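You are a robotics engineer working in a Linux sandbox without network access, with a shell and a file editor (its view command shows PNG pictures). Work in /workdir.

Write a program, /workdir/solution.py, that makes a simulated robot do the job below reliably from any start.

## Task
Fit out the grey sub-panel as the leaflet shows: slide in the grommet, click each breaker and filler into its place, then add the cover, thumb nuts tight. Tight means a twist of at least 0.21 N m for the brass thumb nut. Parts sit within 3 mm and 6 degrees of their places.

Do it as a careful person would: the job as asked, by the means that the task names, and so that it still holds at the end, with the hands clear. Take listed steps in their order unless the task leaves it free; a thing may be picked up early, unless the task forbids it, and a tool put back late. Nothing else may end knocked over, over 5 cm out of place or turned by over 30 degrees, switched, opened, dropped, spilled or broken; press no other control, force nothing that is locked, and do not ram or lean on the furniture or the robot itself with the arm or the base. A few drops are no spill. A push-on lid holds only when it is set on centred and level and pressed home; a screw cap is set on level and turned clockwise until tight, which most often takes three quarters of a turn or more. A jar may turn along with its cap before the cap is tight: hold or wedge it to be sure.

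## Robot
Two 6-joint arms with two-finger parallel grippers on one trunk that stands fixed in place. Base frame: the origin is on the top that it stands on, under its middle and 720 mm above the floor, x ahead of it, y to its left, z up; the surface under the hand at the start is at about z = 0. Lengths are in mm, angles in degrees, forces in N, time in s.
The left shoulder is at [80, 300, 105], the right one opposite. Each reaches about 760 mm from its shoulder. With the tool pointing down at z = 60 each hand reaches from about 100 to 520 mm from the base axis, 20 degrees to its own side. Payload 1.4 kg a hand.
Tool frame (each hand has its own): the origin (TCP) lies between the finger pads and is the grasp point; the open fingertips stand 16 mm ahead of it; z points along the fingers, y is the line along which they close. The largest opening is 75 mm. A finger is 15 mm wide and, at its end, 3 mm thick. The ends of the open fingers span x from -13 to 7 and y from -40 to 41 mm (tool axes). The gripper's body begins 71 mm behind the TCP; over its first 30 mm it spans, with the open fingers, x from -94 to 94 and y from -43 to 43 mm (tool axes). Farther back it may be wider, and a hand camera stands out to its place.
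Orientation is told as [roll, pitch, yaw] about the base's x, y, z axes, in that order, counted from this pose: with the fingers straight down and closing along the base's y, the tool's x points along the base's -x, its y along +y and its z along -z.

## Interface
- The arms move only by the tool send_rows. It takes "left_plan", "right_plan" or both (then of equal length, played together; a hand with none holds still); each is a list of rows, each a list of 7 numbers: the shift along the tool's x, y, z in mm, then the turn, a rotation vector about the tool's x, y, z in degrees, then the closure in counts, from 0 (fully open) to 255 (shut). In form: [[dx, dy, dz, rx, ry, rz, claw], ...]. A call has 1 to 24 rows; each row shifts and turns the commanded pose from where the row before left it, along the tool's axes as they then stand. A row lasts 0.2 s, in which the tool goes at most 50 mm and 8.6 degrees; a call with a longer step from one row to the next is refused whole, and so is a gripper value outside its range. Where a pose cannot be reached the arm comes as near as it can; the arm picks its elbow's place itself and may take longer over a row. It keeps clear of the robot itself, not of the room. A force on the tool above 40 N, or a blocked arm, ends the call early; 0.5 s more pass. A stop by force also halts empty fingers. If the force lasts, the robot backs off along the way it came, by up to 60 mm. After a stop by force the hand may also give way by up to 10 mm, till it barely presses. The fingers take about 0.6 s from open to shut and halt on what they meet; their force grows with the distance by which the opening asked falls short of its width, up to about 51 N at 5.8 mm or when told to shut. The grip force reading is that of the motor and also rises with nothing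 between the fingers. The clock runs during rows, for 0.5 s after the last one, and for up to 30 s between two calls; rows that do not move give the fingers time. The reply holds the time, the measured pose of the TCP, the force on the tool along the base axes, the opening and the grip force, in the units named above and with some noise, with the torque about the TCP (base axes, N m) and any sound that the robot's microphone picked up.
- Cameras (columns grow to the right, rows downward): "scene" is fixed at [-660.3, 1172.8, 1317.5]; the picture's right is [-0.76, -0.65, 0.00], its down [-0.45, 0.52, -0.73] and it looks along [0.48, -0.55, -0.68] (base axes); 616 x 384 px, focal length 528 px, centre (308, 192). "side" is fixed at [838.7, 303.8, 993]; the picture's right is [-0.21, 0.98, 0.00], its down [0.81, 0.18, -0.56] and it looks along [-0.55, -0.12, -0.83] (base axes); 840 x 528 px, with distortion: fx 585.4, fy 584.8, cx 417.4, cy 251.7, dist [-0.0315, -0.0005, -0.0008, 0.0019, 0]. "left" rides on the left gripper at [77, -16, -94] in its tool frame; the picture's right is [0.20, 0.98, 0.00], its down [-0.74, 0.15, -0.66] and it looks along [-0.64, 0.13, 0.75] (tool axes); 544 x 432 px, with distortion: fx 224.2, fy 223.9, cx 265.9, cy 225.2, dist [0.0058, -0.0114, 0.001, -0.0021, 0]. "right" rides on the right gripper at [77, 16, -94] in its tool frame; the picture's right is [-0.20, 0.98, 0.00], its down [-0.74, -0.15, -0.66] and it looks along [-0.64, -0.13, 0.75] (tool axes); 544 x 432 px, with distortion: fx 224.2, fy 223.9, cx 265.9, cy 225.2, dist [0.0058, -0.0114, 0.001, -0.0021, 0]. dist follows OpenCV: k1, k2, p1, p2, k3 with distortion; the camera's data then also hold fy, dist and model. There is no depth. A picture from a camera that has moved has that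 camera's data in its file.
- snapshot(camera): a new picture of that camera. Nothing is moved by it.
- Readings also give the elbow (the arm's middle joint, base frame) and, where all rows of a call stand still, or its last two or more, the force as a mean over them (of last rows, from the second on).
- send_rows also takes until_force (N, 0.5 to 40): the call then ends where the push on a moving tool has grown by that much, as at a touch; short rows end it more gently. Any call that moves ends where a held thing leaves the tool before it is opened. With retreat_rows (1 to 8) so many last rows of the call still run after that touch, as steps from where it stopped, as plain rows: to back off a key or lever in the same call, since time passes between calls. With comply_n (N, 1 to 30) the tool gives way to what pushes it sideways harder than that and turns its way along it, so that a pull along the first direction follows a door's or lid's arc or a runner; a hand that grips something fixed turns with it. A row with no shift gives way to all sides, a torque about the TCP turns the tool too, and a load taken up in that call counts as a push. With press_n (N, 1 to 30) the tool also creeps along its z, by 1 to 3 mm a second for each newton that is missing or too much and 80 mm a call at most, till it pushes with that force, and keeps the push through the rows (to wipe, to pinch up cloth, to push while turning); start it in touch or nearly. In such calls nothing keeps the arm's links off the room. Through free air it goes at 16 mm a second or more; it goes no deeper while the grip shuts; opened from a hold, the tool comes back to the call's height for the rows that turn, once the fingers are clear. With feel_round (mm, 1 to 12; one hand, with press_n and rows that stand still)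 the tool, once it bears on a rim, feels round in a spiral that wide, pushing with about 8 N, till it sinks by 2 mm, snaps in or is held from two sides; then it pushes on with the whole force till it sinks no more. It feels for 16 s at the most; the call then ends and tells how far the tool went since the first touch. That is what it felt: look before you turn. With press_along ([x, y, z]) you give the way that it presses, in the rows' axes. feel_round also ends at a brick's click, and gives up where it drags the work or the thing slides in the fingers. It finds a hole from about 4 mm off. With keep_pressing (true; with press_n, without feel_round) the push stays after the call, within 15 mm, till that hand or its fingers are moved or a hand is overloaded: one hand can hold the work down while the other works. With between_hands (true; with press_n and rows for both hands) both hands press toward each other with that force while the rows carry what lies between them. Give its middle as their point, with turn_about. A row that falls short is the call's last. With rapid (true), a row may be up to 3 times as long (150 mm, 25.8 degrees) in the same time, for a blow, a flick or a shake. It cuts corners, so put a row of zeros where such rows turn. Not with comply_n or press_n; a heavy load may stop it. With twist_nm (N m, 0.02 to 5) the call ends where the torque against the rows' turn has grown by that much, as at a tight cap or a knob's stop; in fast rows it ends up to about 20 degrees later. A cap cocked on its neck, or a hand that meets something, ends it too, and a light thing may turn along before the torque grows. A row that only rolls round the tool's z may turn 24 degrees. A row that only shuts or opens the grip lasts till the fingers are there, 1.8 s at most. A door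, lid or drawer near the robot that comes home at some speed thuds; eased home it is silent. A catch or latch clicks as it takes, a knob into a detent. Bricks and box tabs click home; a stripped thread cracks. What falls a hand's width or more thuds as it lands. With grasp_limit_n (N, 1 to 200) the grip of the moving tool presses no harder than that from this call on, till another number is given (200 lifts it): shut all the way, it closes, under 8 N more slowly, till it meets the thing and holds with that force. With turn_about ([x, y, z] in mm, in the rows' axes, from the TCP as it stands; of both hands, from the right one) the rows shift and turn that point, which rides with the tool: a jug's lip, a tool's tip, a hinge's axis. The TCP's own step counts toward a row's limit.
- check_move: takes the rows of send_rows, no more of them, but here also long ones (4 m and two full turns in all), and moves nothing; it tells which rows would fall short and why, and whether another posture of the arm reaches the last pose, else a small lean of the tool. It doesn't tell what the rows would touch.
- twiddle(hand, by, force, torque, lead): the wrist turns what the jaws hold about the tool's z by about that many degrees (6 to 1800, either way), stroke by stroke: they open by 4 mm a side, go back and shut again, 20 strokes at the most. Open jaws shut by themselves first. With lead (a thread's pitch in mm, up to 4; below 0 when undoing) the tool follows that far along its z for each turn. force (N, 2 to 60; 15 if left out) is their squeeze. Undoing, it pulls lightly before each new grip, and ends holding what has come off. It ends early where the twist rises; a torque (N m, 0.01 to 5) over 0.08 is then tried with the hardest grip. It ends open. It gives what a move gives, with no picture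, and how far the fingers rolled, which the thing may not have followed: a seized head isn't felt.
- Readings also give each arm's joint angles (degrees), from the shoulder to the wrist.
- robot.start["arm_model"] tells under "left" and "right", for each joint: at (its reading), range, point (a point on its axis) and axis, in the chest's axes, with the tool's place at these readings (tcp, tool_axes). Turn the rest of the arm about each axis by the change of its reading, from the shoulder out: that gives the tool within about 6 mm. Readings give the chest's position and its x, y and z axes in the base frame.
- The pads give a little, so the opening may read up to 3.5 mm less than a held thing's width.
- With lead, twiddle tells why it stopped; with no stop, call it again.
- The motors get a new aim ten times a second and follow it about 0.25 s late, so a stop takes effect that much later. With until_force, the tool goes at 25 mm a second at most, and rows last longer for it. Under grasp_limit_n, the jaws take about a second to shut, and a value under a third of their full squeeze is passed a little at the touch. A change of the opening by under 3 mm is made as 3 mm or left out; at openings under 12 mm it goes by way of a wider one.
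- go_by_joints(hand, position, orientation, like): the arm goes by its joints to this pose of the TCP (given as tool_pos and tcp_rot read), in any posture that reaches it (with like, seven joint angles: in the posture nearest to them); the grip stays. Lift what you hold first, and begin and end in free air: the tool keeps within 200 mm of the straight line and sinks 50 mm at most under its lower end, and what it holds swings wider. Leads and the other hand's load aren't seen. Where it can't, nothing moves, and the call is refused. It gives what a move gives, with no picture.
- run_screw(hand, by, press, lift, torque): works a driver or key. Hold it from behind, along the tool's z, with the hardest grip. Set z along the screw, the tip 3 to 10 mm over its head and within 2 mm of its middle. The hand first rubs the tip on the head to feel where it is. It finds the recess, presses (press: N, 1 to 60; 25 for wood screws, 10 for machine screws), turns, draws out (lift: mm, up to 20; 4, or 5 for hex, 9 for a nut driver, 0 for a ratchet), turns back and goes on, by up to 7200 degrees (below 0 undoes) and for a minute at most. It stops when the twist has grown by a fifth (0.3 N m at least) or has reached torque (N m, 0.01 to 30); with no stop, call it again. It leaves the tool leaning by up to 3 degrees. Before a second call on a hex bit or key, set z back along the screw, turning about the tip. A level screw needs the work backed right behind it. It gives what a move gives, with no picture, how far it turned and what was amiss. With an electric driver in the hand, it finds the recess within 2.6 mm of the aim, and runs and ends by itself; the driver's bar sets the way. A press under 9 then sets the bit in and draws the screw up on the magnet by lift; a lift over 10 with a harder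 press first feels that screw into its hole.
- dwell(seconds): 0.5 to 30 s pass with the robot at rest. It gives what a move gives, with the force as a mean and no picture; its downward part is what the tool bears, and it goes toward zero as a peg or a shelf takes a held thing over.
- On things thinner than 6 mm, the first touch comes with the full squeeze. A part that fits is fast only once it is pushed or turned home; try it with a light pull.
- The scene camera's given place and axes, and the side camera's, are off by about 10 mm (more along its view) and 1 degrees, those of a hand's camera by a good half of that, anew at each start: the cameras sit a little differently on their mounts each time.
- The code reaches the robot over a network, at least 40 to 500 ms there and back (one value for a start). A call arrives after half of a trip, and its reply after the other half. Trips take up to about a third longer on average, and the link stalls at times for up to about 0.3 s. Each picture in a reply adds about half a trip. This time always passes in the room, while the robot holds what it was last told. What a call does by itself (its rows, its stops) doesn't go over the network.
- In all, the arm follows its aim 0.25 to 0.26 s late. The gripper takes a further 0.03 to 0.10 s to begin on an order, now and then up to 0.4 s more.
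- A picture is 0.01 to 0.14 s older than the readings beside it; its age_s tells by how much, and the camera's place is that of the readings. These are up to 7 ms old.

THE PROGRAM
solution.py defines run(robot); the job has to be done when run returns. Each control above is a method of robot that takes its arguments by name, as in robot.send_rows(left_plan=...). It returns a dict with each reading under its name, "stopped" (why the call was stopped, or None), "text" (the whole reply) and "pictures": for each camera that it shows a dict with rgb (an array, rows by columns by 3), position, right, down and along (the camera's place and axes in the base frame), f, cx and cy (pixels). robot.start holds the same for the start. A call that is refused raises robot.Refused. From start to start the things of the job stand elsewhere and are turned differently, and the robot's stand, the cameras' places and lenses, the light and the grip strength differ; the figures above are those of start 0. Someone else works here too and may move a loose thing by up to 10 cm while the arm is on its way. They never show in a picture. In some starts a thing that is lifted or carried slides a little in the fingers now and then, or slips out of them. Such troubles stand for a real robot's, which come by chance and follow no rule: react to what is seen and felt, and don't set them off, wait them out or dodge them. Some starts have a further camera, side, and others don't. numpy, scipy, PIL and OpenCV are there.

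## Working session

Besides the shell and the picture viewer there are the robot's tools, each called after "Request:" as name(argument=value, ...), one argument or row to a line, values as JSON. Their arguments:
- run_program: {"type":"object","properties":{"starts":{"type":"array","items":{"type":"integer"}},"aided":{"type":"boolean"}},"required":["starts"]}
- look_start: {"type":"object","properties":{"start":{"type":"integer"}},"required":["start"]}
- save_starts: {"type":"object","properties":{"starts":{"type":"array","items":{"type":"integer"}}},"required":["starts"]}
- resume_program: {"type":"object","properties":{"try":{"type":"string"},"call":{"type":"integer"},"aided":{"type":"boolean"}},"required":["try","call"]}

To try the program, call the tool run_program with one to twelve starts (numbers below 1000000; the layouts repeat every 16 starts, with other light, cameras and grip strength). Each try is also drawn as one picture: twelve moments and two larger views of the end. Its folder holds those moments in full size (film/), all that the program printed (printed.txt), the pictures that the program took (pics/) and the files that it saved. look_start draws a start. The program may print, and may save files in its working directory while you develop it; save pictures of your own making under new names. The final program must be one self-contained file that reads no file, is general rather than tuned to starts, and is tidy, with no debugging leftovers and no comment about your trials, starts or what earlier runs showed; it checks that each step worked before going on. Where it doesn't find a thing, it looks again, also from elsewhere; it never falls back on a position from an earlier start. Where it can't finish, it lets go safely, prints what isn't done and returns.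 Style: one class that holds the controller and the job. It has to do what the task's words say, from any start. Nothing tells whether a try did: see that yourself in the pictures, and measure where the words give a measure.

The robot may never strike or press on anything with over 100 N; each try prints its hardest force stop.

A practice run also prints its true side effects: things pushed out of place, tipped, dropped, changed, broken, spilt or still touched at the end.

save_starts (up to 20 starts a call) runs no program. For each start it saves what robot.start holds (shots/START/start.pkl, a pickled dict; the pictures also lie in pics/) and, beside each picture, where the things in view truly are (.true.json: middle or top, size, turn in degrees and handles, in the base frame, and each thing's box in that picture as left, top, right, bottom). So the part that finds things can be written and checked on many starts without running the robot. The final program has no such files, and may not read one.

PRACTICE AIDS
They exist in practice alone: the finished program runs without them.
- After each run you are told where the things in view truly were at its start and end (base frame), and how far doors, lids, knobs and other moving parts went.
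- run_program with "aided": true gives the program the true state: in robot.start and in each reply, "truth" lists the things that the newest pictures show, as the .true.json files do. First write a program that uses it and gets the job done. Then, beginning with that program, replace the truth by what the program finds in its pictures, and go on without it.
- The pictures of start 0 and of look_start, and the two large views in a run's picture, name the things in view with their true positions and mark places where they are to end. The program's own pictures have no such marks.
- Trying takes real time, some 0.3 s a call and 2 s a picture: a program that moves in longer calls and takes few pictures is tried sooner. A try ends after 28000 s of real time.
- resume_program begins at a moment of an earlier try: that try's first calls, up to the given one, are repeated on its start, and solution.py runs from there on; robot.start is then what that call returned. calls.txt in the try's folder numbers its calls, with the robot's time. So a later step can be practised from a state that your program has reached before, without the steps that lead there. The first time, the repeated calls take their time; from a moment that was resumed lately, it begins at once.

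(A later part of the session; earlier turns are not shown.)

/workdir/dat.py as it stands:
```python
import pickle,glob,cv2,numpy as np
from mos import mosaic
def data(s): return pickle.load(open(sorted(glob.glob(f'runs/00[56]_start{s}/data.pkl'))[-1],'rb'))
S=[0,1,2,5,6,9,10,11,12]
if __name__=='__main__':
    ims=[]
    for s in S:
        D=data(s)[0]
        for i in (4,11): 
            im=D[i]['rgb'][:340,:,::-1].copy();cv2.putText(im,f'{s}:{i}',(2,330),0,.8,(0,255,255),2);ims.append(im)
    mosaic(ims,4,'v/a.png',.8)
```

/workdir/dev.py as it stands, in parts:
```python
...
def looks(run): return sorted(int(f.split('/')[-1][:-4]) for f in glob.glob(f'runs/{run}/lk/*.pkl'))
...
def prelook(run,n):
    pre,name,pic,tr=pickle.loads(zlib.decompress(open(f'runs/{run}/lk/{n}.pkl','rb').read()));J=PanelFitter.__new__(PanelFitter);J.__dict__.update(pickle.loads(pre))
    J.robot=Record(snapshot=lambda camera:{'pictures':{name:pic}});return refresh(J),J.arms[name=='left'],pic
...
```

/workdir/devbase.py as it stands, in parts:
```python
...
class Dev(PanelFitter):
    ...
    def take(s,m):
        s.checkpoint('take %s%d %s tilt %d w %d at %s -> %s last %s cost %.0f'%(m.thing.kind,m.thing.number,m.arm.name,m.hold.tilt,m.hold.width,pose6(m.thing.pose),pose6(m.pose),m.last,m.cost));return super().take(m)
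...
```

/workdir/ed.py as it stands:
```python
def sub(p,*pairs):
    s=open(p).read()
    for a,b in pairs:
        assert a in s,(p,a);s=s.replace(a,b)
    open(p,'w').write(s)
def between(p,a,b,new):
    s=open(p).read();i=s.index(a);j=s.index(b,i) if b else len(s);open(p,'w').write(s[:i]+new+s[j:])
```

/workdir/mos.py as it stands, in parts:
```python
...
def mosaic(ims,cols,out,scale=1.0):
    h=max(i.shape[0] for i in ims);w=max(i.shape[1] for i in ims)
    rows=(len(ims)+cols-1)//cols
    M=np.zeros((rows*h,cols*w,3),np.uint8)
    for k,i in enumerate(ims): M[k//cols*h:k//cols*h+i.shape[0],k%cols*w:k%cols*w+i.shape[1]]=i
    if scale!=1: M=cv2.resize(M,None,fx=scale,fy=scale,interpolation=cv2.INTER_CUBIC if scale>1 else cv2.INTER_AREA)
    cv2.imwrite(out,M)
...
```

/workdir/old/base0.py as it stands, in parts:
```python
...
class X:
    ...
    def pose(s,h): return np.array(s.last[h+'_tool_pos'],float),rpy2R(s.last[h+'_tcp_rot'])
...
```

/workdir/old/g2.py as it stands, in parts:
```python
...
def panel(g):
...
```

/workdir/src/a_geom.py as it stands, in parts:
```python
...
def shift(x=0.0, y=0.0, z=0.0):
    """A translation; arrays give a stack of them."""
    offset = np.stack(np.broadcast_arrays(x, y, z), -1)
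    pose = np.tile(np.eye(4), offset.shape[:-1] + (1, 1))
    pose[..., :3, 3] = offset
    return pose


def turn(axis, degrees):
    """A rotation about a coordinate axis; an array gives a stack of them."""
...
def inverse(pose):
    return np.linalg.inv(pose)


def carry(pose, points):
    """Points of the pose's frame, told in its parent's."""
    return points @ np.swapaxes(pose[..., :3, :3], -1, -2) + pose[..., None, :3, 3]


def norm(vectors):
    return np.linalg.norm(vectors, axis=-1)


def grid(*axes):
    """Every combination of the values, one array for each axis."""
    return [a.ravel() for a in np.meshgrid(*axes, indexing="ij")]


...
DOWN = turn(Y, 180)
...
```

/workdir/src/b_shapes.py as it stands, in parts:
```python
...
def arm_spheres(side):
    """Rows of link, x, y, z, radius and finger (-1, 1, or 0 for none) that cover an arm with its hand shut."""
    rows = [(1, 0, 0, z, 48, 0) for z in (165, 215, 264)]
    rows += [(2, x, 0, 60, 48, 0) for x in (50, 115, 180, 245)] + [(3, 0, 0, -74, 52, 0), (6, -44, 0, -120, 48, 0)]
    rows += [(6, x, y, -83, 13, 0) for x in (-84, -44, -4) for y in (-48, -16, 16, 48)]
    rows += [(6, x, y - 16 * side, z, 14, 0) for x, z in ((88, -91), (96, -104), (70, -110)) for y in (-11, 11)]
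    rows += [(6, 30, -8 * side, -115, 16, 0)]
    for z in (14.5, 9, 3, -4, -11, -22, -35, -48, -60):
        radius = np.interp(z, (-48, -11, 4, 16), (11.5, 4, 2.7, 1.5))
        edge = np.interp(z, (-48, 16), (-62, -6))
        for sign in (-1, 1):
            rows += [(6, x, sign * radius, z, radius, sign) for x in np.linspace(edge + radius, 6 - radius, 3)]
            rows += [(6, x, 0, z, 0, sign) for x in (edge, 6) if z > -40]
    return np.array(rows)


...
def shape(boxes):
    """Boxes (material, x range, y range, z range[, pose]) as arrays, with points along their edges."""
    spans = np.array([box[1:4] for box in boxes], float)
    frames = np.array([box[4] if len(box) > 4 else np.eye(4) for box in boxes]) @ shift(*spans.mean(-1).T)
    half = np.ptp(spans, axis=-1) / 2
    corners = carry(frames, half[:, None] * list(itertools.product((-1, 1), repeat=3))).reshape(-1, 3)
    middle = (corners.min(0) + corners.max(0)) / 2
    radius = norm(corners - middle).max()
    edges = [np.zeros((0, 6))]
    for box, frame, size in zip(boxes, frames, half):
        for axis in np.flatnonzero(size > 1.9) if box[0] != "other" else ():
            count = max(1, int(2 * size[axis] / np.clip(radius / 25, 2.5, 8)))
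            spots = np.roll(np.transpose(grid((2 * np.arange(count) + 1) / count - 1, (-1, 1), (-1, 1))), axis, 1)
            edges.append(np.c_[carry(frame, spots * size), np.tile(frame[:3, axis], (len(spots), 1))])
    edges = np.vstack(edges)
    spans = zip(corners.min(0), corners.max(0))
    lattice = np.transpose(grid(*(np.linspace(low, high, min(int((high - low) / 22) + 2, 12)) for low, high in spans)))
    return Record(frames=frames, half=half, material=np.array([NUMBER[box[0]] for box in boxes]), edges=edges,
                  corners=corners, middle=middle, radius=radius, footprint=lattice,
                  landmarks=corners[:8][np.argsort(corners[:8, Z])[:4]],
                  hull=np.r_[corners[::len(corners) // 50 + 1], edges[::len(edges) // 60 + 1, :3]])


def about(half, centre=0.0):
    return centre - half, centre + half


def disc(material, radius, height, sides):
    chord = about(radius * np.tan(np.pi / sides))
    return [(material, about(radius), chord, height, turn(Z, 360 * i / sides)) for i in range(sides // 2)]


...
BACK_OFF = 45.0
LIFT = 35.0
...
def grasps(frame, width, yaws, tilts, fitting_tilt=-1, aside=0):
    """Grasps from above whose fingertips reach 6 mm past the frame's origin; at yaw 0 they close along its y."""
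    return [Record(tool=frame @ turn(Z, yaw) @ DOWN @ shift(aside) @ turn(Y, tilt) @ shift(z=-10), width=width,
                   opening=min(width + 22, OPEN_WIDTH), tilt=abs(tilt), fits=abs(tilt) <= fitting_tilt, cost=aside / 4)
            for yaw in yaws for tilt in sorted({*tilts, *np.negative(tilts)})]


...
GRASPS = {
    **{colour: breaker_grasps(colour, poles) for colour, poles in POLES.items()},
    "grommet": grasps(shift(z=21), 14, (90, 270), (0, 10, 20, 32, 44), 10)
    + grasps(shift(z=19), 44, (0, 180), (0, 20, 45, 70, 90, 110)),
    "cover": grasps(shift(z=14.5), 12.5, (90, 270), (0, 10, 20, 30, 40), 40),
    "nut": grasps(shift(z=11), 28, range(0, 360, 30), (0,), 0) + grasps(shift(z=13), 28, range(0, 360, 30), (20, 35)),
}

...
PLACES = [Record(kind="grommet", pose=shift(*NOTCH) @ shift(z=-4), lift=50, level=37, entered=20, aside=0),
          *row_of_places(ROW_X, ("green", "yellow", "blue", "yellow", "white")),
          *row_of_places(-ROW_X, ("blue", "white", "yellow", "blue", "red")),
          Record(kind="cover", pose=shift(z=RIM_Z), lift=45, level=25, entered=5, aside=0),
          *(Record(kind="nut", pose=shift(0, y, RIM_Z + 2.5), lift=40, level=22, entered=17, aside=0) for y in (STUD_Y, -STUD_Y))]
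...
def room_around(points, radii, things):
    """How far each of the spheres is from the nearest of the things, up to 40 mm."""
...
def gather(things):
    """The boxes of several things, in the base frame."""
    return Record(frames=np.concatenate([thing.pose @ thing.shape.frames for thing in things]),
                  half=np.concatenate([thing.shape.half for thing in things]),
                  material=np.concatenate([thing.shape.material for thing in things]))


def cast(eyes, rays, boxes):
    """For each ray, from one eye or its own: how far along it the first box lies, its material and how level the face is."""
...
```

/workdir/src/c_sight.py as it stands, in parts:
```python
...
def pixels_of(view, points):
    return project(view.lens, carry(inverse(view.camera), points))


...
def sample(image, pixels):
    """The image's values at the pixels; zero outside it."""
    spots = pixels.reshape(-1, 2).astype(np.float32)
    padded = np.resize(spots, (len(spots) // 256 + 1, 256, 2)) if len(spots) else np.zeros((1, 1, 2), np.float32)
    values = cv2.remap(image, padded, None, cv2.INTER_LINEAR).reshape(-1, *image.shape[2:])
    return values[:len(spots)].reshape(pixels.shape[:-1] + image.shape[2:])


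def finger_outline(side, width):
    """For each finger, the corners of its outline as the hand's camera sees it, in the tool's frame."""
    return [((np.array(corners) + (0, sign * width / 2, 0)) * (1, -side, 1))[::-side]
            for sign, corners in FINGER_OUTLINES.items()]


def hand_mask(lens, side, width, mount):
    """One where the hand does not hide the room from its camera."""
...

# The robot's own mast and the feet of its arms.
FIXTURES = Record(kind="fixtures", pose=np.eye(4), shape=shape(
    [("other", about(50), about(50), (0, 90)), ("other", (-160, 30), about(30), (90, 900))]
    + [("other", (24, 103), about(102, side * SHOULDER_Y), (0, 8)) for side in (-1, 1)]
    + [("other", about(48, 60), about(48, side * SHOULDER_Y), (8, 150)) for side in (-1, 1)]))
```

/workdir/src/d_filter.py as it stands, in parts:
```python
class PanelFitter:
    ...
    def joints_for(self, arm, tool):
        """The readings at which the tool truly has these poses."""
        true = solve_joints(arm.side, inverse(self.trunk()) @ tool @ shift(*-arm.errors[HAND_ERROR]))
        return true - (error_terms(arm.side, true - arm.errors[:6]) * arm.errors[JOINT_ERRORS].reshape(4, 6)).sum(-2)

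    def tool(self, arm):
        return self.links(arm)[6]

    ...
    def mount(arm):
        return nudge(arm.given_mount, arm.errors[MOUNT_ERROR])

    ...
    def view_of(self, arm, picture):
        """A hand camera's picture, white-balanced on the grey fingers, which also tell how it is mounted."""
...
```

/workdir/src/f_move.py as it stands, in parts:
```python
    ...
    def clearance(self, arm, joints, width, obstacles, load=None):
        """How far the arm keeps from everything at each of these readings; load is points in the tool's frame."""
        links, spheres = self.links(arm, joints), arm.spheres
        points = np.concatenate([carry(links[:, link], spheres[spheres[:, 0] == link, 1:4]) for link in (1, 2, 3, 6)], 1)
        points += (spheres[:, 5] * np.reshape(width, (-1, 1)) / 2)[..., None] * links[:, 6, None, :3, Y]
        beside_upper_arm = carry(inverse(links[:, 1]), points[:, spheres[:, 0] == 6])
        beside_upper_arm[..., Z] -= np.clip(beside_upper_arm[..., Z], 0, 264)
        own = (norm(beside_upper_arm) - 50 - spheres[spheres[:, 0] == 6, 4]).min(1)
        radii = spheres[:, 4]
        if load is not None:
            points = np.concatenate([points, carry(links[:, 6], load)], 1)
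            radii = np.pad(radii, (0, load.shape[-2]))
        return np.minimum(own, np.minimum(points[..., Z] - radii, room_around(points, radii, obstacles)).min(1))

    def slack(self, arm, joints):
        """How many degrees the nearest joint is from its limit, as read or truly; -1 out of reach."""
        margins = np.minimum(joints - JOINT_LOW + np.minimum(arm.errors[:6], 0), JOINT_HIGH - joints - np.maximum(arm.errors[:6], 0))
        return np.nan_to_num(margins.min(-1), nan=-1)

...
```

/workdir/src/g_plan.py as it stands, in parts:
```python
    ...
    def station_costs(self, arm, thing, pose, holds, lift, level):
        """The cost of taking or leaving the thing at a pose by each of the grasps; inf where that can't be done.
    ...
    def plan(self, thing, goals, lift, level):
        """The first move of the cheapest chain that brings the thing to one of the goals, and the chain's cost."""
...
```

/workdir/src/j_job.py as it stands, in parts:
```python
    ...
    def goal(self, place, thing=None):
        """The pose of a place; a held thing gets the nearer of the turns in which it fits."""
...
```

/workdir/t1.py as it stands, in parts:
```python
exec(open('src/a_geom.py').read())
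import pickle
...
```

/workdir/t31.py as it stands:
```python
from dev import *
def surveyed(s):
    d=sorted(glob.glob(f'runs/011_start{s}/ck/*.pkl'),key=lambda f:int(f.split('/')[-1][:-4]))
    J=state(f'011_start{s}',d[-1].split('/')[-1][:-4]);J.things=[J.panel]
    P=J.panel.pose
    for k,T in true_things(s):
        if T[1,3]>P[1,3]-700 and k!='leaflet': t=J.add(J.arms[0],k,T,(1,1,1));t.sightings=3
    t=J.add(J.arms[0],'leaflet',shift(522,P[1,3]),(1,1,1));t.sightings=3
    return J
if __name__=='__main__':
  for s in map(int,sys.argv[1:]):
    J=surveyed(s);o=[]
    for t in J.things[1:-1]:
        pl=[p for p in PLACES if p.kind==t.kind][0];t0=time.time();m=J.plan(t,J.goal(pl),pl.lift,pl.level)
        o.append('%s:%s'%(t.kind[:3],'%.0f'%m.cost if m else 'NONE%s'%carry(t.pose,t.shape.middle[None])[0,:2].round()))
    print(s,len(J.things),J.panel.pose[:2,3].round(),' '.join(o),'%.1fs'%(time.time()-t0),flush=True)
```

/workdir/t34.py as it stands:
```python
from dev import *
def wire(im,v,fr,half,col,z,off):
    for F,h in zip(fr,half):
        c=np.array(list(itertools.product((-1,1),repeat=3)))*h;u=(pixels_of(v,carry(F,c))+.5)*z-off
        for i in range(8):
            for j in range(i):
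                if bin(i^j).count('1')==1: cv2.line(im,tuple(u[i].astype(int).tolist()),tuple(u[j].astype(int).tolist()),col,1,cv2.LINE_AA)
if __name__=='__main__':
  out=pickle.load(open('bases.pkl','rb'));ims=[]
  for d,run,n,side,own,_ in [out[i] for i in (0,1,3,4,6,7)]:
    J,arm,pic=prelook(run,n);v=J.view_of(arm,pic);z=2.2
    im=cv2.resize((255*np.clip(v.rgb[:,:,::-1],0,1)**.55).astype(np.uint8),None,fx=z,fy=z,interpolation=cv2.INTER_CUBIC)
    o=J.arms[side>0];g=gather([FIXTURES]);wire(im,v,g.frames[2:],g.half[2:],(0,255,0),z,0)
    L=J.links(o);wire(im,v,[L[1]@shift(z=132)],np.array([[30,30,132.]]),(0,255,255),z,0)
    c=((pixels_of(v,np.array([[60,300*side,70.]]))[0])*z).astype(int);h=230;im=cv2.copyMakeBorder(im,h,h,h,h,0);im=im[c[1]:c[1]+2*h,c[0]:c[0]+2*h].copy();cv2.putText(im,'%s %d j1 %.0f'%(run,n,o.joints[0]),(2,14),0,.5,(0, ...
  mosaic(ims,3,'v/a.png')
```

View /workdir/v/a.png

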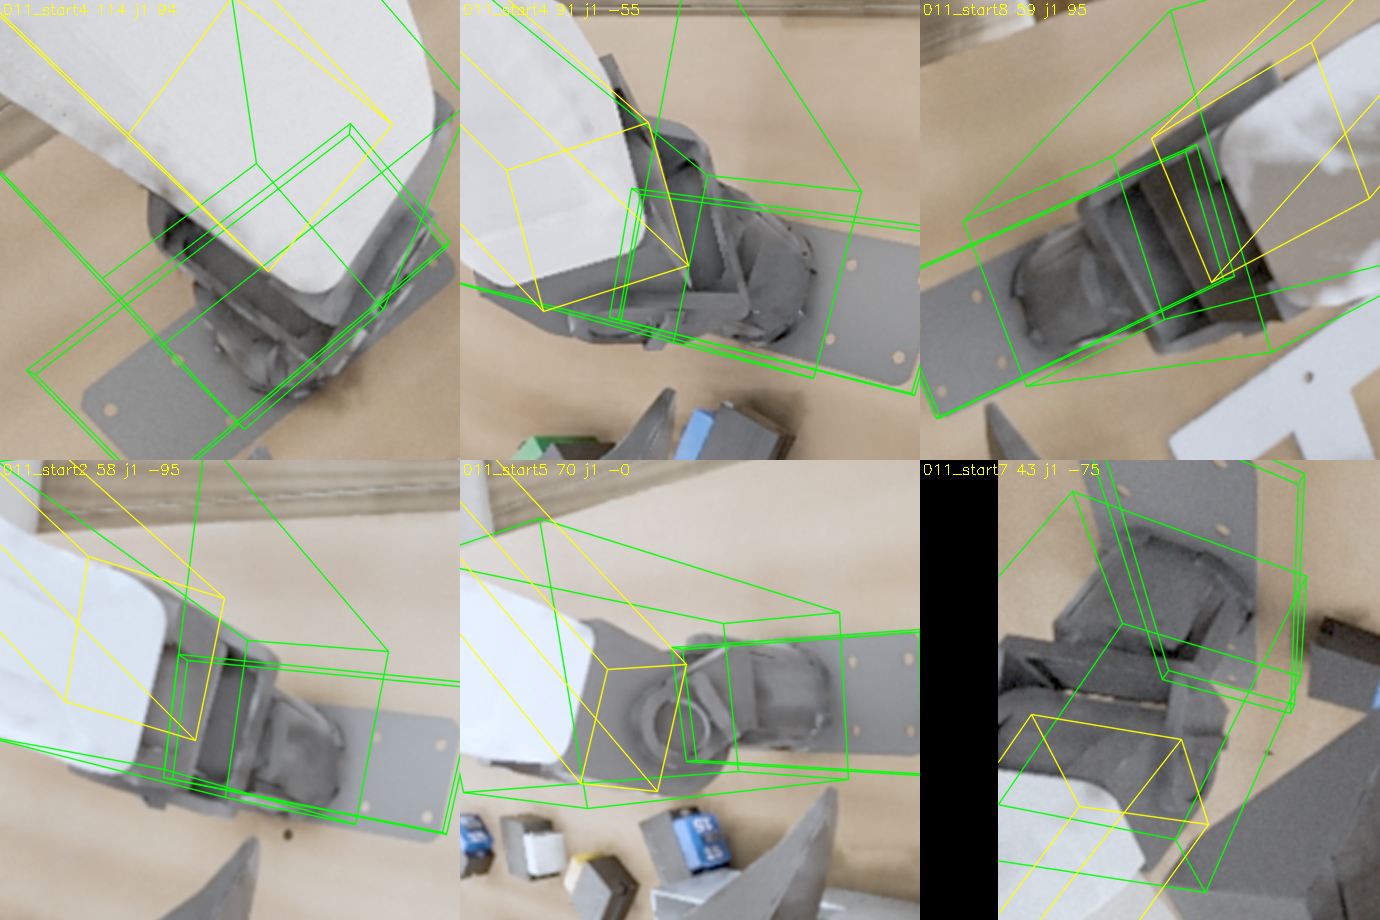

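```bash
cd /workdir; python3 - <<'E'
from ed import *
between('src/c_sight.py','# The robot\'s own mast',None,'''# The robot's own mast and the feet of its arms.
FIXTURES = Record(kind="fixtures", pose=np.eye(4), shape=shape(
    [("other", about(50), about(50), (0, 90)), ("other", (-160, 30), about(30), (90, 900))]
    + [("other", (24, 100), about(102, side * SHOULDER_Y), (0, 8)) for side in (-1, 1)]
    + [(*box[:4], shift(60, side * SHOULDER_Y) @ box[4]) for side in (-1, 1)
       for box in disc("other", 38, (8, 62), 6) + disc("other", 52, (62, 145), 6)]))
''')
sub('src/f_move.py',('(norm(beside_upper_arm) - 50 -','(norm(beside_upper_arm) - 42 -'))
sub('src/b_shapes.py',('''    "nut": grasps(shift(z=11), 28, range(0, 360, 30), (0,), 0) + grasps(shift(z=13), 28, range(0, 360, 30), (20, 35)),
''','''    "nut": grasps(shift(z=11), 28, range(0, 360, 30), (0,), 0) + grasps(shift(z=13), 28, range(0, 360, 30), (20, 35, 45))
    + grasps(shift(z=9), 28, range(0, 360, 30), (135,)),
'''),
('''    return Record(frames=frames,''','''    return Record(boxes=boxes, frames=frames,'''),
('''    spans = np.array([box[1:4] for box in boxes], float)
    frames = np.array([box[4] if len(box) > 4 else np.eye(4) for box in boxes]) @ shift(*spans.mean(-1).T)
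''','''    boxes = [(*box, np.eye(4))[:5] for box in boxes]
    spans = np.array([box[1:4] for box in boxes], float)
    frames = np.array([box[4] for box in boxes]) @ shift(*spans.mean(-1).T)
'''),
('''def about(half''','''def placed(pose, boxes):
    return [(*box[:4], pose @ box[4]) for box in boxes]


def about(half'''))
sub('src/c_sight.py',('''    + [(*box[:4], shift(60, side * SHOULDER_Y) @ box[4]) for side in (-1, 1)
       for box in disc("other", 38, (8, 62), 6) + disc("other", 52, (62, 145), 6)]))''','''    + [box for side in (-1, 1) for radius, height in ((38, (8, 62)), (52, (62, 145)))
       for box in placed(shift(60, side * SHOULDER_Y), disc("other", radius, height, 6))]))'''))
E
cat >> src/g_plan.py <<'E'

    def plan_shove(self, thing):
        """A push with the shut fingertips that brings a thing to where it can be taken."""
        holds, obstacles = GRASPS[thing.kind], self.obstacles(None, [thing])
        middle, shoves = carry(thing.pose, thing.shape.middle[None])[0] * (1, 1, 0), []
        before = room_around(carry(thing.pose, thing.shape.hull), 0, obstacles).min()
        holds = [hold for hold in holds if (thing.pose @ hold.tool)[Z, Z] < -0.65]
        for heading, length in zip(*grid(np.radians(np.arange(0, 360, 15)), (45, 75, 110))):
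            way = np.array([np.cos(heading), np.sin(heading), 0])
            poses = shift(*np.outer(way, np.linspace(10, length, 6))) @ thing.pose
            room = room_around(carry(poses, thing.shape.hull), 0, obstacles).min()
            if room < min(3, before - 1) or poses[-1, X, 3] < 60:
                continue
            chances = sum(np.isfinite(self.station_costs(arm, thing, poses[-1], holds, LIFT, 0)).sum() for arm in self.arms)
            behind = 200 - cast(middle + (0, 0, 9) - 200 * way, way[None], gather([thing]))[0][0]
            for arm in self.arms if chances else ():
                bearing, tilt, yaw, gap = self.random.uniform((0, 0, 0, 8), (360, 55, 360, 22), (400, 4)).T
                tips = middle + (0, 0, 6) - np.outer(behind + gap, way) + np.outer(tilt / 14, (0, 0, 1))
                starts = shift(*tips.T) @ turn(Z, bearing) @ turn(Y, tilt) @ turn(Z, yaw) @ DOWN @ shift(z=-16)
                ends = shift(*np.outer(way, length + gap - 5)) @ starts
                tools = np.stack([starts @ shift(z=-BACK_OFF), starts, (starts + ends) / 2, ends, ends @ shift(z=-BACK_OFF)])
                joints = self.joints_for(arm, tools)
                good = np.flatnonzero(self.slack(arm, joints).min(0) > 2)[:60]
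                if len(good):
                    rooms = np.r_[self.clearance(arm, joints[:, good].reshape(-1, 6), 0, obstacles),
                                  self.clearance(arm, joints[:2, good].reshape(-1, 6), 0, [thing])].reshape(7, -1).min(0)
                    best = good[(rooms - gap[good] / 20).argmax()]
                    merit = min(rooms.max(), 5) + np.log(chances) + min(room, 10) / 5 - length / 60 + self.random.random()
                    shoves += [Record(thing=thing, arm=arm, start=starts[best], end=ends[best], pose=poses[-1], merit=merit)] * int(rooms.max() > 2)
        return max(shoves, key=lambda shove: shove.merit, default=None)
E
cat > t35.py <<'E'
from t31 import *
for s,xy in [(4,(159,-288)),(4,(436,-71)),(7,(161,-313)),(9,(62,67)),(9,(143,-279)),(11,(147,299)),(5,(168,-404)),(2,(374,201))]:
    J=surveyed(s);t=min(J.things,key=lambda t:norm(carry(t.pose,t.shape.middle[None])[0,:2]-xy))
    pl=[p for p in PLACES if p.kind==t.kind][0];m=J.plan(t,J.goal(pl),pl.lift,pl.level);t0=time.time();h=J.plan_shove(t)
    print(s,t.kind,xy,m and round(m.cost),h and (h.arm.name,h.start[:3,3].round(),h.start[:3,2],(h.pose-t.pose)[:2,3].round(),round(h.merit,1)),'%.1fs'%(time.time()-t0))
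E
export OMP_NUM_THREADS=1 OPENBLAS_NUM_THREADS=1; python3 t35.py
```

```text
4 blue (159, -288) None ('right', array([ 151., -243.,   23.]), array([-0.22, -0.04, -0.97]), array([ 12., -43.]), np.float64(5.2)) 2.5s
4 white (436, -71) None ('right', array([ 422., -132.,   22.]), array([ 0.  ,  0.43, -0.9 ]), array([ 28., 106.]), np.float64(2.6)) 1.8s
7 blue (161, -313) 31 ('left', array([ 120., -259.,   20.]), array([-0.09, -0.73, -0.68]), array([ 32., -32.]), np.float64(9.6)) 2.7s
9 grommet (62, 67) None ('left', array([70., 31., 22.]), array([-0.47,  0.01, -0.88]), array([ 0., 45.]), np.float64(8.5)) 5.3s
9 yellow (143, -279) None None 1.7s
11 nut (147, 299) None ('right', array([114., 277.,  19.]), array([-0.07,  0.81, -0.58]), array([72., 19.]), np.float64(9.5)) 5.1s
5 blue (168, -404) 28 ('right', array([ 121., -409.,   22.]), array([-0.26,  0.34, -0.91]), array([45.,  0.]), np.float64(6.7)) 3.7s
2 blue (374, 201) 12 ('left', array([402., 201.,  22.]), array([-0.15,  0.01, -0.99]), array([-45.,   0.]), np.float64(7.7)) 5.7s
```

```bash
cd /workdir; cat > t32.py <<'E'
from t31 import *
def why(J,T,pose,H,lift=35,level=0,n=3):
    for arm in J.arms:
        tools=pose@np.array([h.tool for h in H]);q=J.joints_for(arm,tools);sl=J.slack(arm,q);ok=np.flatnonzero(sl>-5)
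        ok=ok[np.isfinite(q[ok]).all(1)]
        if not len(ok): continue
        w=np.array([H[i].opening for i in ok]);obs=J.obstacles(None,skip=[T])[:]+[]
        obs=[o for o in obs if o is not FIXTURES]+[Record(kind='fix%d'%i,pose=np.eye(4),shape=shape([b])) for i,b in enumerate(FIXTURES.shape.boxes)]
        c=np.array([J.clearance(arm,q[ok],w,ob) for ob in [[]]+[[x] for x in obs]]);cs=J.station_costs(arm,T,pose,[H[i] for i in ok],lift,level)
        for i in np.argsort(-c.min(0))[:n]: print('   %s t%d w%d room %.1f by %s c%.0f sl%.0f'%(arm.name[0],H[ok[i]].tilt,H[ok[i]].width,c[:,i].min(),(['self']+[getattr(x,'kind','wall') for x in obs])[c[:,i].argmin()],cs[i],sl[ok[i]]),q[ok[i]].round(),tools[ok[i],:3,2])
if __name__=='__main__':
  for s,xy in [(4,(159,-288)),(4,(436,-71)),(9,(143,-279)),(11,(147,299))]:
    J=surveyed(s);T=min(J.things,key=lambda t:norm(carry(t.pose,t.shape.middle[None])[0,:2]-xy))
    H=[h for h in GRASPS[T.kind] if (T.pose@h.tool)[2,2]<-.45];print(s,T.kind,xy,len(H),'long axis',T.pose[:2,0]);why(J,T,T.pose,H)
  J=surveyed(9);T=[t for t in J.things if t.kind=='grommet'][0]
  for g in J.goal(PLACES[0]): print('goal',g[:3,3]);why(J,T,g,GRASPS['grommet'],50,37,4)
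E
export OMP_NUM_THREADS=1 OPENBLAS_NUM_THREADS=1; python3 t32.py
```

```text
4 blue (159, -288) 32 long axis [ 0.98 -0.17]
   r t105 w58 room -1.1 by fix9 cinf sl24 [ 43. -16.  57. -29.  -9.  37.] [-0.04 -0.25 -0.97]
   r t140 w61 room -8.5 by green cinf sl13 [ -2.  21.  37. -17.   5.  -6.] [-0.63  0.11 -0.77]
   r t90 w58 room -13.5 by self cinf sl20 [ 30. -31.  61. -29.   1.  51.] [-0.  0. -1.]
   l t135 w58 room -11.1 by fix7 cinf sl50 [-76.  46. -18. -67. -13. -16.] [-0.12 -0.7  -0.71]
   l t120 w58 room -17.0 by fix7 cinf sl6 [-78.  66. -61. -28.  -8. -18.] [-0.09 -0.49 -0.87]
4 white (436, -71) 32 long axis [-0.5   0.87]
   r t180 w54 room 3.1 by panel cinf sl17 [ 39.  42. -19. -22.   1.  82.] [ 0.  0. -1.]
   r t180 w54 room 3.1 by panel cinf sl17 [ 39.  42. -19. -22.   1.  82.] [ 0.  0. -1.]
   r t160 w54 room -0.9 by panel cinf sl14 [ 46.  47. -23. -19. -19.  74.] [ 0.17 -0.3  -0.94]
   l t160 w54 room -5.3 by panel cinf sl23 [-43.  54. -41. -28.  -2. -14.] [ 0.17 -0.3  -0.94]
   l t120 w58 room -6.5 by panel cinf sl-2 [-49.  67. -64.  -3.  33.  79.] [ 0.43  0.25 -0.87]
   l t105 w58 room -7.9 by panel cinf sl-1 [-54.  66. -59.  -3.  18. -95.] [ 0.22  0.13 -0.97]
9 yellow (143, -279) 50 long axis [-1.   -0.09]
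   r t30 w58 room -7.3 by fix8 cinf sl17 [ 64.  -7.  55. -25. -15.  26.] [ 0.04 -0.5  -0.87]
   r t45 w24 room -8.7 by panel cinf sl8 [  9.  22.  37. -16.   2.  -6.] [-0.7  -0.06 -0.71]
   r t42 w58 room -9.6 by panel cinf sl16 [ 68.   7.  51. -23. -18.  19.] [ 0.06 -0.67 -0.74]
   l t60 w58 room -14.4 by fix8 cinf sl63 [ -80.   35.    8. -105.   -3.    0.] [ 0.08 -0.86 -0.5 ]
   l t45 w58 room -23.3 by fix8 cinf sl54 [-80.  41. -13. -74.  -2.  -1.] [ 0.06 -0.7  -0.71]
   l t42 w58 room -24.3 by fix8 cinf sl49 [-80.  44. -19. -68.  -2.  -1.] [ 0.06 -0.67 -0.74]
11 nut (147, 299) 84 long axis [-0.89 -0.45]
   r t45 w28 room -16.5 by fix15 cinf sl32 [ 76.  55. -36. -58.  28.  29.] [-0.32  0.63 -0.71]
   r t45 w28 room -19.9 by fix13 cinf sl47 [ 81.  47. -21. -74.   5.   2.] [ 0.04  0.71 -0.71]
   r t35 w28 room -26.8 by fix13 cinf sl21 [ 81.  58. -47. -49.   4.   2.] [ 0.03  0.57 -0.82]
   l t35 w28 room -3.4 by self cinf sl16 [ 16.  12.  44. -22.  -7.   7.] [-0.51 -0.26 -0.82]
   l t45 w28 room -4.5 by wall cinf sl12 [ 17.  22.  40. -18.  -8.   6.] [-0.63 -0.32 -0.71]
   l t45 w28 room -4.6 by self cinf sl11 [ -2.  24.  38. -17.  -0.  -2.] [-0.71  0.04 -0.71]
goal [ 172.37 -263.22   21.6 ]
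   r t45 w44 room -2.3 by panel cinf sl2 [  8.  24.  28. -10.   6.  -9.] [-0.71  0.02 -0.71]
   r t20 w14 room -2.4 by yellow cinf sl16 [ 50. -11.  47. -24. -12.  35.] [-0.01 -0.34 -0.94]
   r t32 w14 room -2.7 by yellow cinf sl13 [ 55.   1.  44. -21. -17.  27.] [-0.01 -0.53 -0.85]
   r t10 w14 room -2.8 by yellow cinf sl18 [ 44. -20.  50. -26.  -6.  42.] [-0.   -0.17 -0.98]
   l t44 w14 room -5.5 by yellow cinf sl53 [-75.  39. -15. -69. -10.  -9.] [-0.02 -0.69 -0.72]
   l t32 w14 room -6.9 by yellow cinf sl24 [-76.  53. -44. -41.  -7. -11.] [-0.01 -0.53 -0.85]
goal [ 172.37 -263.22   21.6 ]
   r t45 w44 room -2.3 by panel cinf sl2 [  8.  24.  28. -10.   6.  -9.] [-0.71  0.02 -0.71]
   r t20 w14 room -2.4 by yellow cinf sl16 [ 50. -11.  47. -24. -12.  35.] [-0.01 -0.34 -0.94]
   r t32 w14 room -2.7 by yellow cinf sl13 [ 55.   1.  44. -21. -17.  27.] [-0.01 -0.53 -0.85]
   r t10 w14 room -2.8 by yellow cinf sl18 [ 44. -20.  50. -26.  -6.  42.] [-0.   -0.17 -0.98]
   l t44 w14 room -5.5 by yellow cinf sl53 [-75.  39. -15. -69. -10.  -9.] [-0.02 -0.69 -0.72]
   l t32 w14 room -6.9 by yellow cinf sl24 [-76.  53. -44. -41.  -7. -11.] [-0.01 -0.53 -0.85]
```

```bash
cd /workdir; cat > t36.py <<'E'
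from t34 import *
out=[]
for run in sorted(glob.glob('runs/011_*')):
    run=run[5:]
    for n in looks(run):
        J,arm,pic=prelook(run,n);o=J.arms[arm.side<0]
        if arm.panel_looks<5 or o.panel_looks<5: continue
        cam=J.tool(arm)@J.mount(arm);v=Record(lens=pic,camera=cam);m=hand_mask(pic,arm.side,75,J.mount(arm))
        P=carry(J.tool(o),np.array([[0,0,16.],[-60,0,-100],[0,40,-80],[0,-40,-80]]));loc=carry(inverse(cam),P)
        if (loc[:,2]>50).all() and (sample(m,pixels_of(v,P))>.5).all(): out.append((norm(loc[1]),run,n))
out.sort();print(out[:8]);ims=[]
for d,run,n in out[:6]:
    J,arm,pic=prelook(run,n);v=J.view_of(arm,pic);z=3.5;o=J.arms[arm.side<0];T=J.tool(o)
    im=cv2.resize((255*np.clip(v.rgb[:,:,::-1],0,1)**.55).astype(np.uint8),None,fx=z,fy=z,interpolation=cv2.INTER_CUBIC)
    wire(im,v,[T@shift(0,0,-86)],np.array([[94,43,15.]]),(0,255,0),z,0)
    for c in finger_outline(o.side,o.width): cv2.polylines(im,[((pixels_of(v,carry(T,c))+.5)*z).astype(np.int32)],False,(0,255,255),1)
    c=((pixels_of(v,carry(T,np.array([[0,0,-70.]])))[0])*z).astype(int);h=230;im=cv2.copyMakeBorder(im,h,h,h,h,0);im=im[c[1]:c[1]+2*h,c[0]:c[0]+2*h].copy();ims.append(im)
mosaic(ims,3,'v/a.png')
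E
export OMP_NUM_THREADS=1 OPENBLAS_NUM_THREADS=1; python3 t36.py
```

```text
[(np.float64(686.4029943414685), '011_start1', 37)]
```

View /workdir/v/a.png

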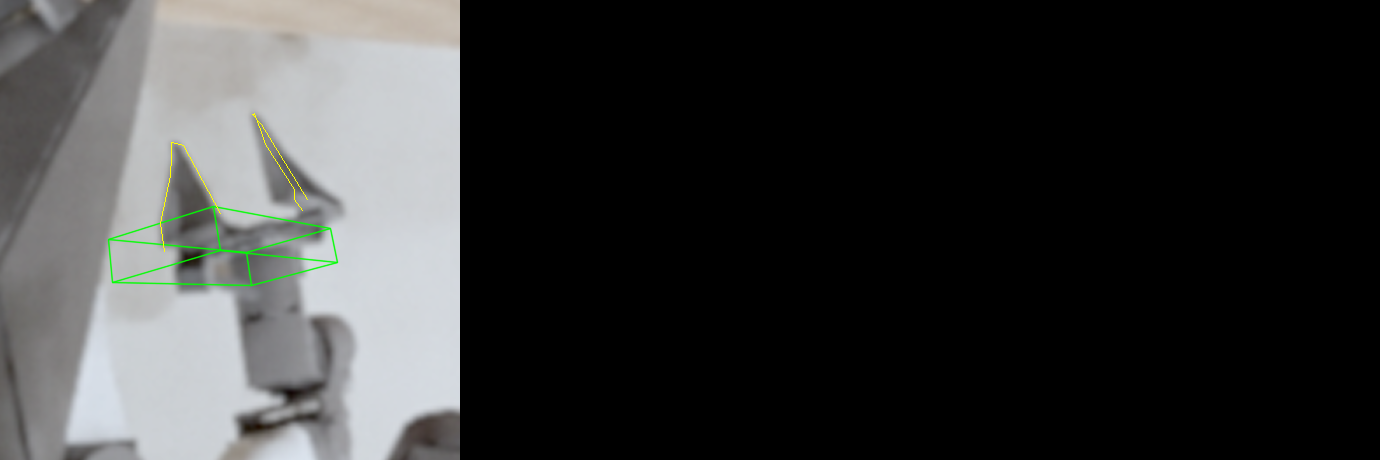

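```bash
cd /workdir; python3 - <<'E'
from ed import *
sub('src/a_geom.py',('''(6, -44, 0, -120, 48, 0)]
    rows += [(6, x, y, -83, 13, 0) for x in (-84, -44, -4) for y in (-48, -16, 16, 48)]''','''(6, -44, 0, -125, 42, 0)]
    rows += [(6, x, y, -84, 13, 0) for x in (-83, -57, -31, -5) for y in (-32, -11, 11, 32)]'''),
('-35, -48, -60):','-35, -48, -62):'))
between('src/g_plan.py','    def plan_shove',None,'''    def pushing_hand(self, arm, thing, way, length):
        """The clearest start and end of the shut hand for pushing a thing along a level way, and how clear they are."""
        obstacles, middle = self.obstacles(None, [thing]), carry(thing.pose, thing.shape.middle[None])[0]
        back = middle - way * (200 - cast(middle - 200 * way, way[None], gather([thing]))[0][0])
        low, high = np.array([(-45, -45, -180, 7, 7), (45, 45, 180, 22, max(middle[Z], 10))])
        trials, best = self.random.uniform(low, high, (900, 5)), Record(room=-np.inf)
        for shrink in (0.08, 0.04, 0.02):
            roll, pitch, yaw, gap, height = trials.T
            starts = (shift(*(back[:2] - np.outer(gap, way[:2])).T, height) @ turn(X, roll) @ turn(Y, pitch) @ turn(Z, yaw)
                      @ DOWN @ shift(z=-16))
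            ends = shift(*np.outer(way, length + gap - 5)) @ starts
            stations = [starts @ shift(z=-BACK_OFF), starts, (starts + ends) / 2, ends, ends @ shift(z=-BACK_OFF)]
            joints = self.joints_for(arm, np.stack(stations))
            good = np.flatnonzero(self.slack(arm, joints).min(0) > 2)[:100]
            if not len(good):
                break
            rooms = np.r_[self.clearance(arm, joints[:, good].reshape(-1, 6), 0, obstacles),
                          self.clearance(arm, joints[:2, good].reshape(-1, 6), 0, [thing])].reshape(7, -1).min(0)
            order = good[np.argsort(gap[good] / 10 + height[good] / 20 - rooms.clip(None, 6))[:6]]
            best = Record(room=rooms[good == order[0]][0], arm=arm, start=starts[order[0]], end=ends[order[0]])
            nearby = self.random.choice(trials[order], 50) + self.random.normal(size=(50, 5)) * shrink * (high - low)
            trials = np.r_[trials[order], nearby.clip(low, high)]
        return best

    def plan_shove(self, thing):
        """A push with the shut fingertips that brings a thing to where it is easier to take."""
        obstacles, pushes, shoves = self.obstacles(None, [thing]), [], []
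        holds = [hold for hold in GRASPS[thing.kind] if (thing.pose @ hold.tool)[Z, Z] < -0.65]
        before = room_around(carry(thing.pose, thing.shape.hull), 0, obstacles).min()
        for heading, length in zip(*grid(np.arange(0, 360, 15), (45, 75, 110))):
            way = (self.panel.pose @ turn(Z, heading))[:3, X]
            poses = shift(*np.outer(way, np.linspace(10, length, 6))) @ thing.pose
            room = room_around(carry(poses, thing.shape.hull), 0, obstacles).min()
            if room > min(2, before - 2) and poses[-1, X, 3] > 50:
                chances = sum(np.isfinite(self.station_costs(arm, thing, poses[-1], holds, LIFT, 0)).sum() for arm in self.arms)
                merit = np.log(chances + 0.1) + min(room, 10) / 5 - length / 60 + self.random.random()
                pushes += [(merit, way, length, poses[-1])] * int(chances > 0)
        for merit, way, length, pose in sorted(pushes, key=lambda push: -push[0])[:24]:
            shove = max((self.pushing_hand(arm, thing, way, length) for arm in self.arms), key=lambda hand: hand.room)
            shove.thing, shove.pose = thing, pose
            if shove.room > 4:
                return shove
            shoves += [shove] * int(shove.room > 1.5)
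        return max(shoves, key=lambda shove: shove.room, default=None)
''')
sub('t31.py',("J.things=[J.panel]\n","J.things=[J.panel] if not keep else J.things\n    if keep: return J\n"),("def surveyed(s):","def surveyed(s,keep=False):"))
sub('t35.py',("J=surveyed(s);","J=surveyed(s,s==9);"),("round(h.merit,1))","round(h.room,1)),carry(t.pose,t.shape.middle[None])[0]"))
E
export OMP_NUM_THREADS=1 OPENBLAS_NUM_THREADS=1; python3 t35.py
```

```text
4 blue (159, -288) None ('right', array([ 151., -243.,   23.]), array([-0.22, -0.04, -0.97]), array([ 12., -43.]), np.float64(5.2)) 2.7s
4 white (436, -71) None ('right', array([ 422., -132.,   22.]), array([ 0.  ,  0.43, -0.9 ]), array([ 28., 106.]), np.float64(2.6)) 1.9s
7 blue (161, -313) 31 ('left', array([ 120., -259.,   20.]), array([-0.09, -0.73, -0.68]), array([ 32., -32.]), np.float64(9.6)) 2.8s
9 grommet (62, 67) None ('left', array([70., 31., 22.]), array([-0.47,  0.01, -0.88]), array([ 0., 45.]), np.float64(8.5)) 5.3s
9 yellow (143, -279) None None 1.6s
11 nut (147, 299) None ('right', array([114., 277.,  19.]), array([-0.07,  0.81, -0.58]), array([72., 19.]), np.float64(9.5)) 5.2s
5 blue (168, -404) 28 ('right', array([ 121., -409.,   22.]), array([-0.26,  0.34, -0.91]), array([45.,  0.]), np.float64(6.7)) 3.8s
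2 blue (374, 201) 12 ('left', array([402., 201.,  22.]), array([-0.15,  0.01, -0.99]), array([-45.,   0.]), np.float64(7.7)) 6.0sTraceback (most recent call last):
  File "<stdin>", line 2, in <module>
  File "/workdir/ed.py", line 4, in sub
    assert a in s,(p,a);s=s.replace(a,b)
           ^^^^^^
AssertionError: ('src/a_geom.py', '(6, -44, 0, -120, 48, 0)]\n    rows += [(6, x, y, -83, 13, 0) for x in (-84, -44, -4) for y in (-48, -16, 16, 48)]')
```

```bash
cd /workdir; grep -n "120, 48" src/*.py; python3 - <<'E'
from ed import *
sub('src/b_shapes.py',('''(6, -44, 0, -120, 48, 0)]
    rows += [(6, x, y, -83, 13, 0) for x in (-84, -44, -4) for y in (-48, -16, 16, 48)]''','''(6, -44, 0, -125, 42, 0)]
    rows += [(6, x, y, -84, 13, 0) for x in (-83, -57, -31, -5) for y in (-32, -11, 11, 32)]'''),
('-35, -48, -60):','-35, -48, -62):'))
between('src/g_plan.py','    def plan_shove',None,'''    def pushing_hand(self, arm, thing, way, length):
        """The clearest start and end of the shut hand for pushing a thing along a level way, and how clear they are."""
        obstacles, middle = self.obstacles(None, [thing]), carry(thing.pose, thing.shape.middle[None])[0]
        back = middle - way * (200 - cast(middle - 200 * way, way[None], gather([thing]))[0][0])
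        low, high = np.array([(-45, -45, -180, 7, 7), (45, 45, 180, 22, max(middle[Z], 10))])
        trials, best = self.random.uniform(low, high, (900, 5)), Record(room=-np.inf)
        for shrink in (0.08, 0.04, 0.02):
            roll, pitch, yaw, gap, height = trials.T
            starts = (shift(*(back[:2] - np.outer(gap, way[:2])).T, height) @ turn(X, roll) @ turn(Y, pitch) @ turn(Z, yaw)
                      @ DOWN @ shift(z=-16))
            ends = shift(*np.outer(way, length + gap - 5)) @ starts
            stations = [starts @ shift(z=-BACK_OFF), starts, (starts + ends) / 2, ends, ends @ shift(z=-BACK_OFF)]
            joints = self.joints_for(arm, np.stack(stations))
            good = np.flatnonzero(self.slack(arm, joints).min(0) > 2)[:100]
            if not len(good):
                break
            rooms = np.r_[self.clearance(arm, joints[:, good].reshape(-1, 6), 0, obstacles),
                          self.clearance(arm, joints[:2, good].reshape(-1, 6), 0, [thing])].reshape(7, -1).min(0)
            order = good[np.argsort(gap[good] / 10 + height[good] / 20 - rooms.clip(None, 6))[:6]]
            best = Record(room=rooms[good == order[0]][0], arm=arm, start=starts[order[0]], end=ends[order[0]])
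            nearby = self.random.choice(trials[order], 50) + self.random.normal(size=(50, 5)) * shrink * (high - low)
            trials = np.r_[trials[order], nearby.clip(low, high)]
        return best

    def plan_shove(self, thing):
        """A push with the shut fingertips that brings a thing to where it is easier to take."""
        obstacles, pushes, shoves = self.obstacles(None, [thing]), [], []
        holds = [hold for hold in GRASPS[thing.kind] if (thing.pose @ hold.tool)[Z, Z] < -0.65]
        before = room_around(carry(thing.pose, thing.shape.hull), 0, obstacles).min()
        for heading, length in zip(*grid(np.arange(0, 360, 15), (45, 75, 110))):
            way = (self.panel.pose @ turn(Z, heading))[:3, X]
            poses = shift(*np.outer(way, np.linspace(10, length, 6))) @ thing.pose
            room = room_around(carry(poses, thing.shape.hull), 0, obstacles).min()
            if room > min(2, before - 2) and poses[-1, X, 3] > 50:
                chances = sum(np.isfinite(self.station_costs(arm, thing, poses[-1], holds, LIFT, 0)).sum() for arm in self.arms)
                merit = np.log(chances + 0.1) + min(room, 10) / 5 - length / 60 + self.random.random()
                pushes += [(merit, way, length, poses[-1])] * int(chances > 0)
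        for merit, way, length, pose in sorted(pushes, key=lambda push: -push[0])[:24]:
            shove = max((self.pushing_hand(arm, thing, way, length) for arm in self.arms), key=lambda hand: hand.room)
            shove.thing, shove.pose = thing, pose
            if shove.room > 4:
                return shove
            shoves += [shove] * int(shove.room > 1.5)
        return max(shoves, key=lambda shove: shove.room, default=None)
''')
sub('t31.py',("J.things=[J.panel]\n","J.things=[J.panel] if not keep else J.things\n    if keep: return J\n"),("def surveyed(s):","def surveyed(s,keep=False):"))
sub('t35.py',("J=surveyed(s);","J=surveyed(s,s==9);"),("round(h.merit,1))","round(h.room,1)),carry(t.pose,t.shape.middle[None])[0]"))
sub('dev.py',("    return J\ndef prelook","    for a in J.arms: a.spheres=arm_spheres(a.side)\n    return J\ndef prelook"))
E
export OMP_NUM_THREADS=1 OPENBLAS_NUM_THREADS=1; python3 t35.py
```

```text
src/b_shapes.py:26:    rows += [(2, x, 0, 60, 48, 0) for x in (50, 115, 180, 245)] + [(3, 0, 0, -74, 52, 0), (6, -44, 0, -120, 48, 0)]
4 blue (159, -288) None ('right', array([ 133., -321.,   25.]), array([-0.37,  0.22, -0.9 ]), array([33., 31.]), np.float64(7.3)) [ 159.  -288.    12.3] 3.1s
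4 white (436, -71) None ('right', array([ 433., -123.,   22.]), array([ 0.09,  0.29, -0.95]), array([  4., 110.]), np.float64(6.0)) [436.  -71.   12.3] 12.6s
7 blue (161, -313) 33 ('right', array([ 117., -346.,   24.]), array([-0.15,  0.5 , -0.85]), array([40., 21.]), np.float64(7.4)) [ 161.  -313.    12.3] 1.3s
9 grommet (62, 67) 21 ('left', array([25., 75., 24.]), array([ 0.4 , -0.52, -0.76]), array([45., -1.]), np.float64(8.3)) [53.87 65.79 17.  ] 2.1s
9 yellow (143, -279) None None [ 126.43 -280.98   30.5 ] 3.4s
11 nut (147, 299) None ('left', array([122., 304.,  22.]), array([-0.42,  0.2 , -0.88]), array([ 43., -12.]), np.float64(4.4)) [147. 299.   9.] 2.8s
5 blue (168, -404) 28 ('right', array([ 158., -356.,   24.]), array([-0.22,  0.03, -0.97]), array([ 12., -43.]), np.float64(6.5)) [ 168.  -404.    12.3] 3.2s
2 blue (374, 201) 12 ('right', array([398., 205.,  26.]), array([-0.09,  0.59, -0.8 ]), array([-64., -39.]), np.float64(4.2)) [374.  201.   30.5] 4.2s
```

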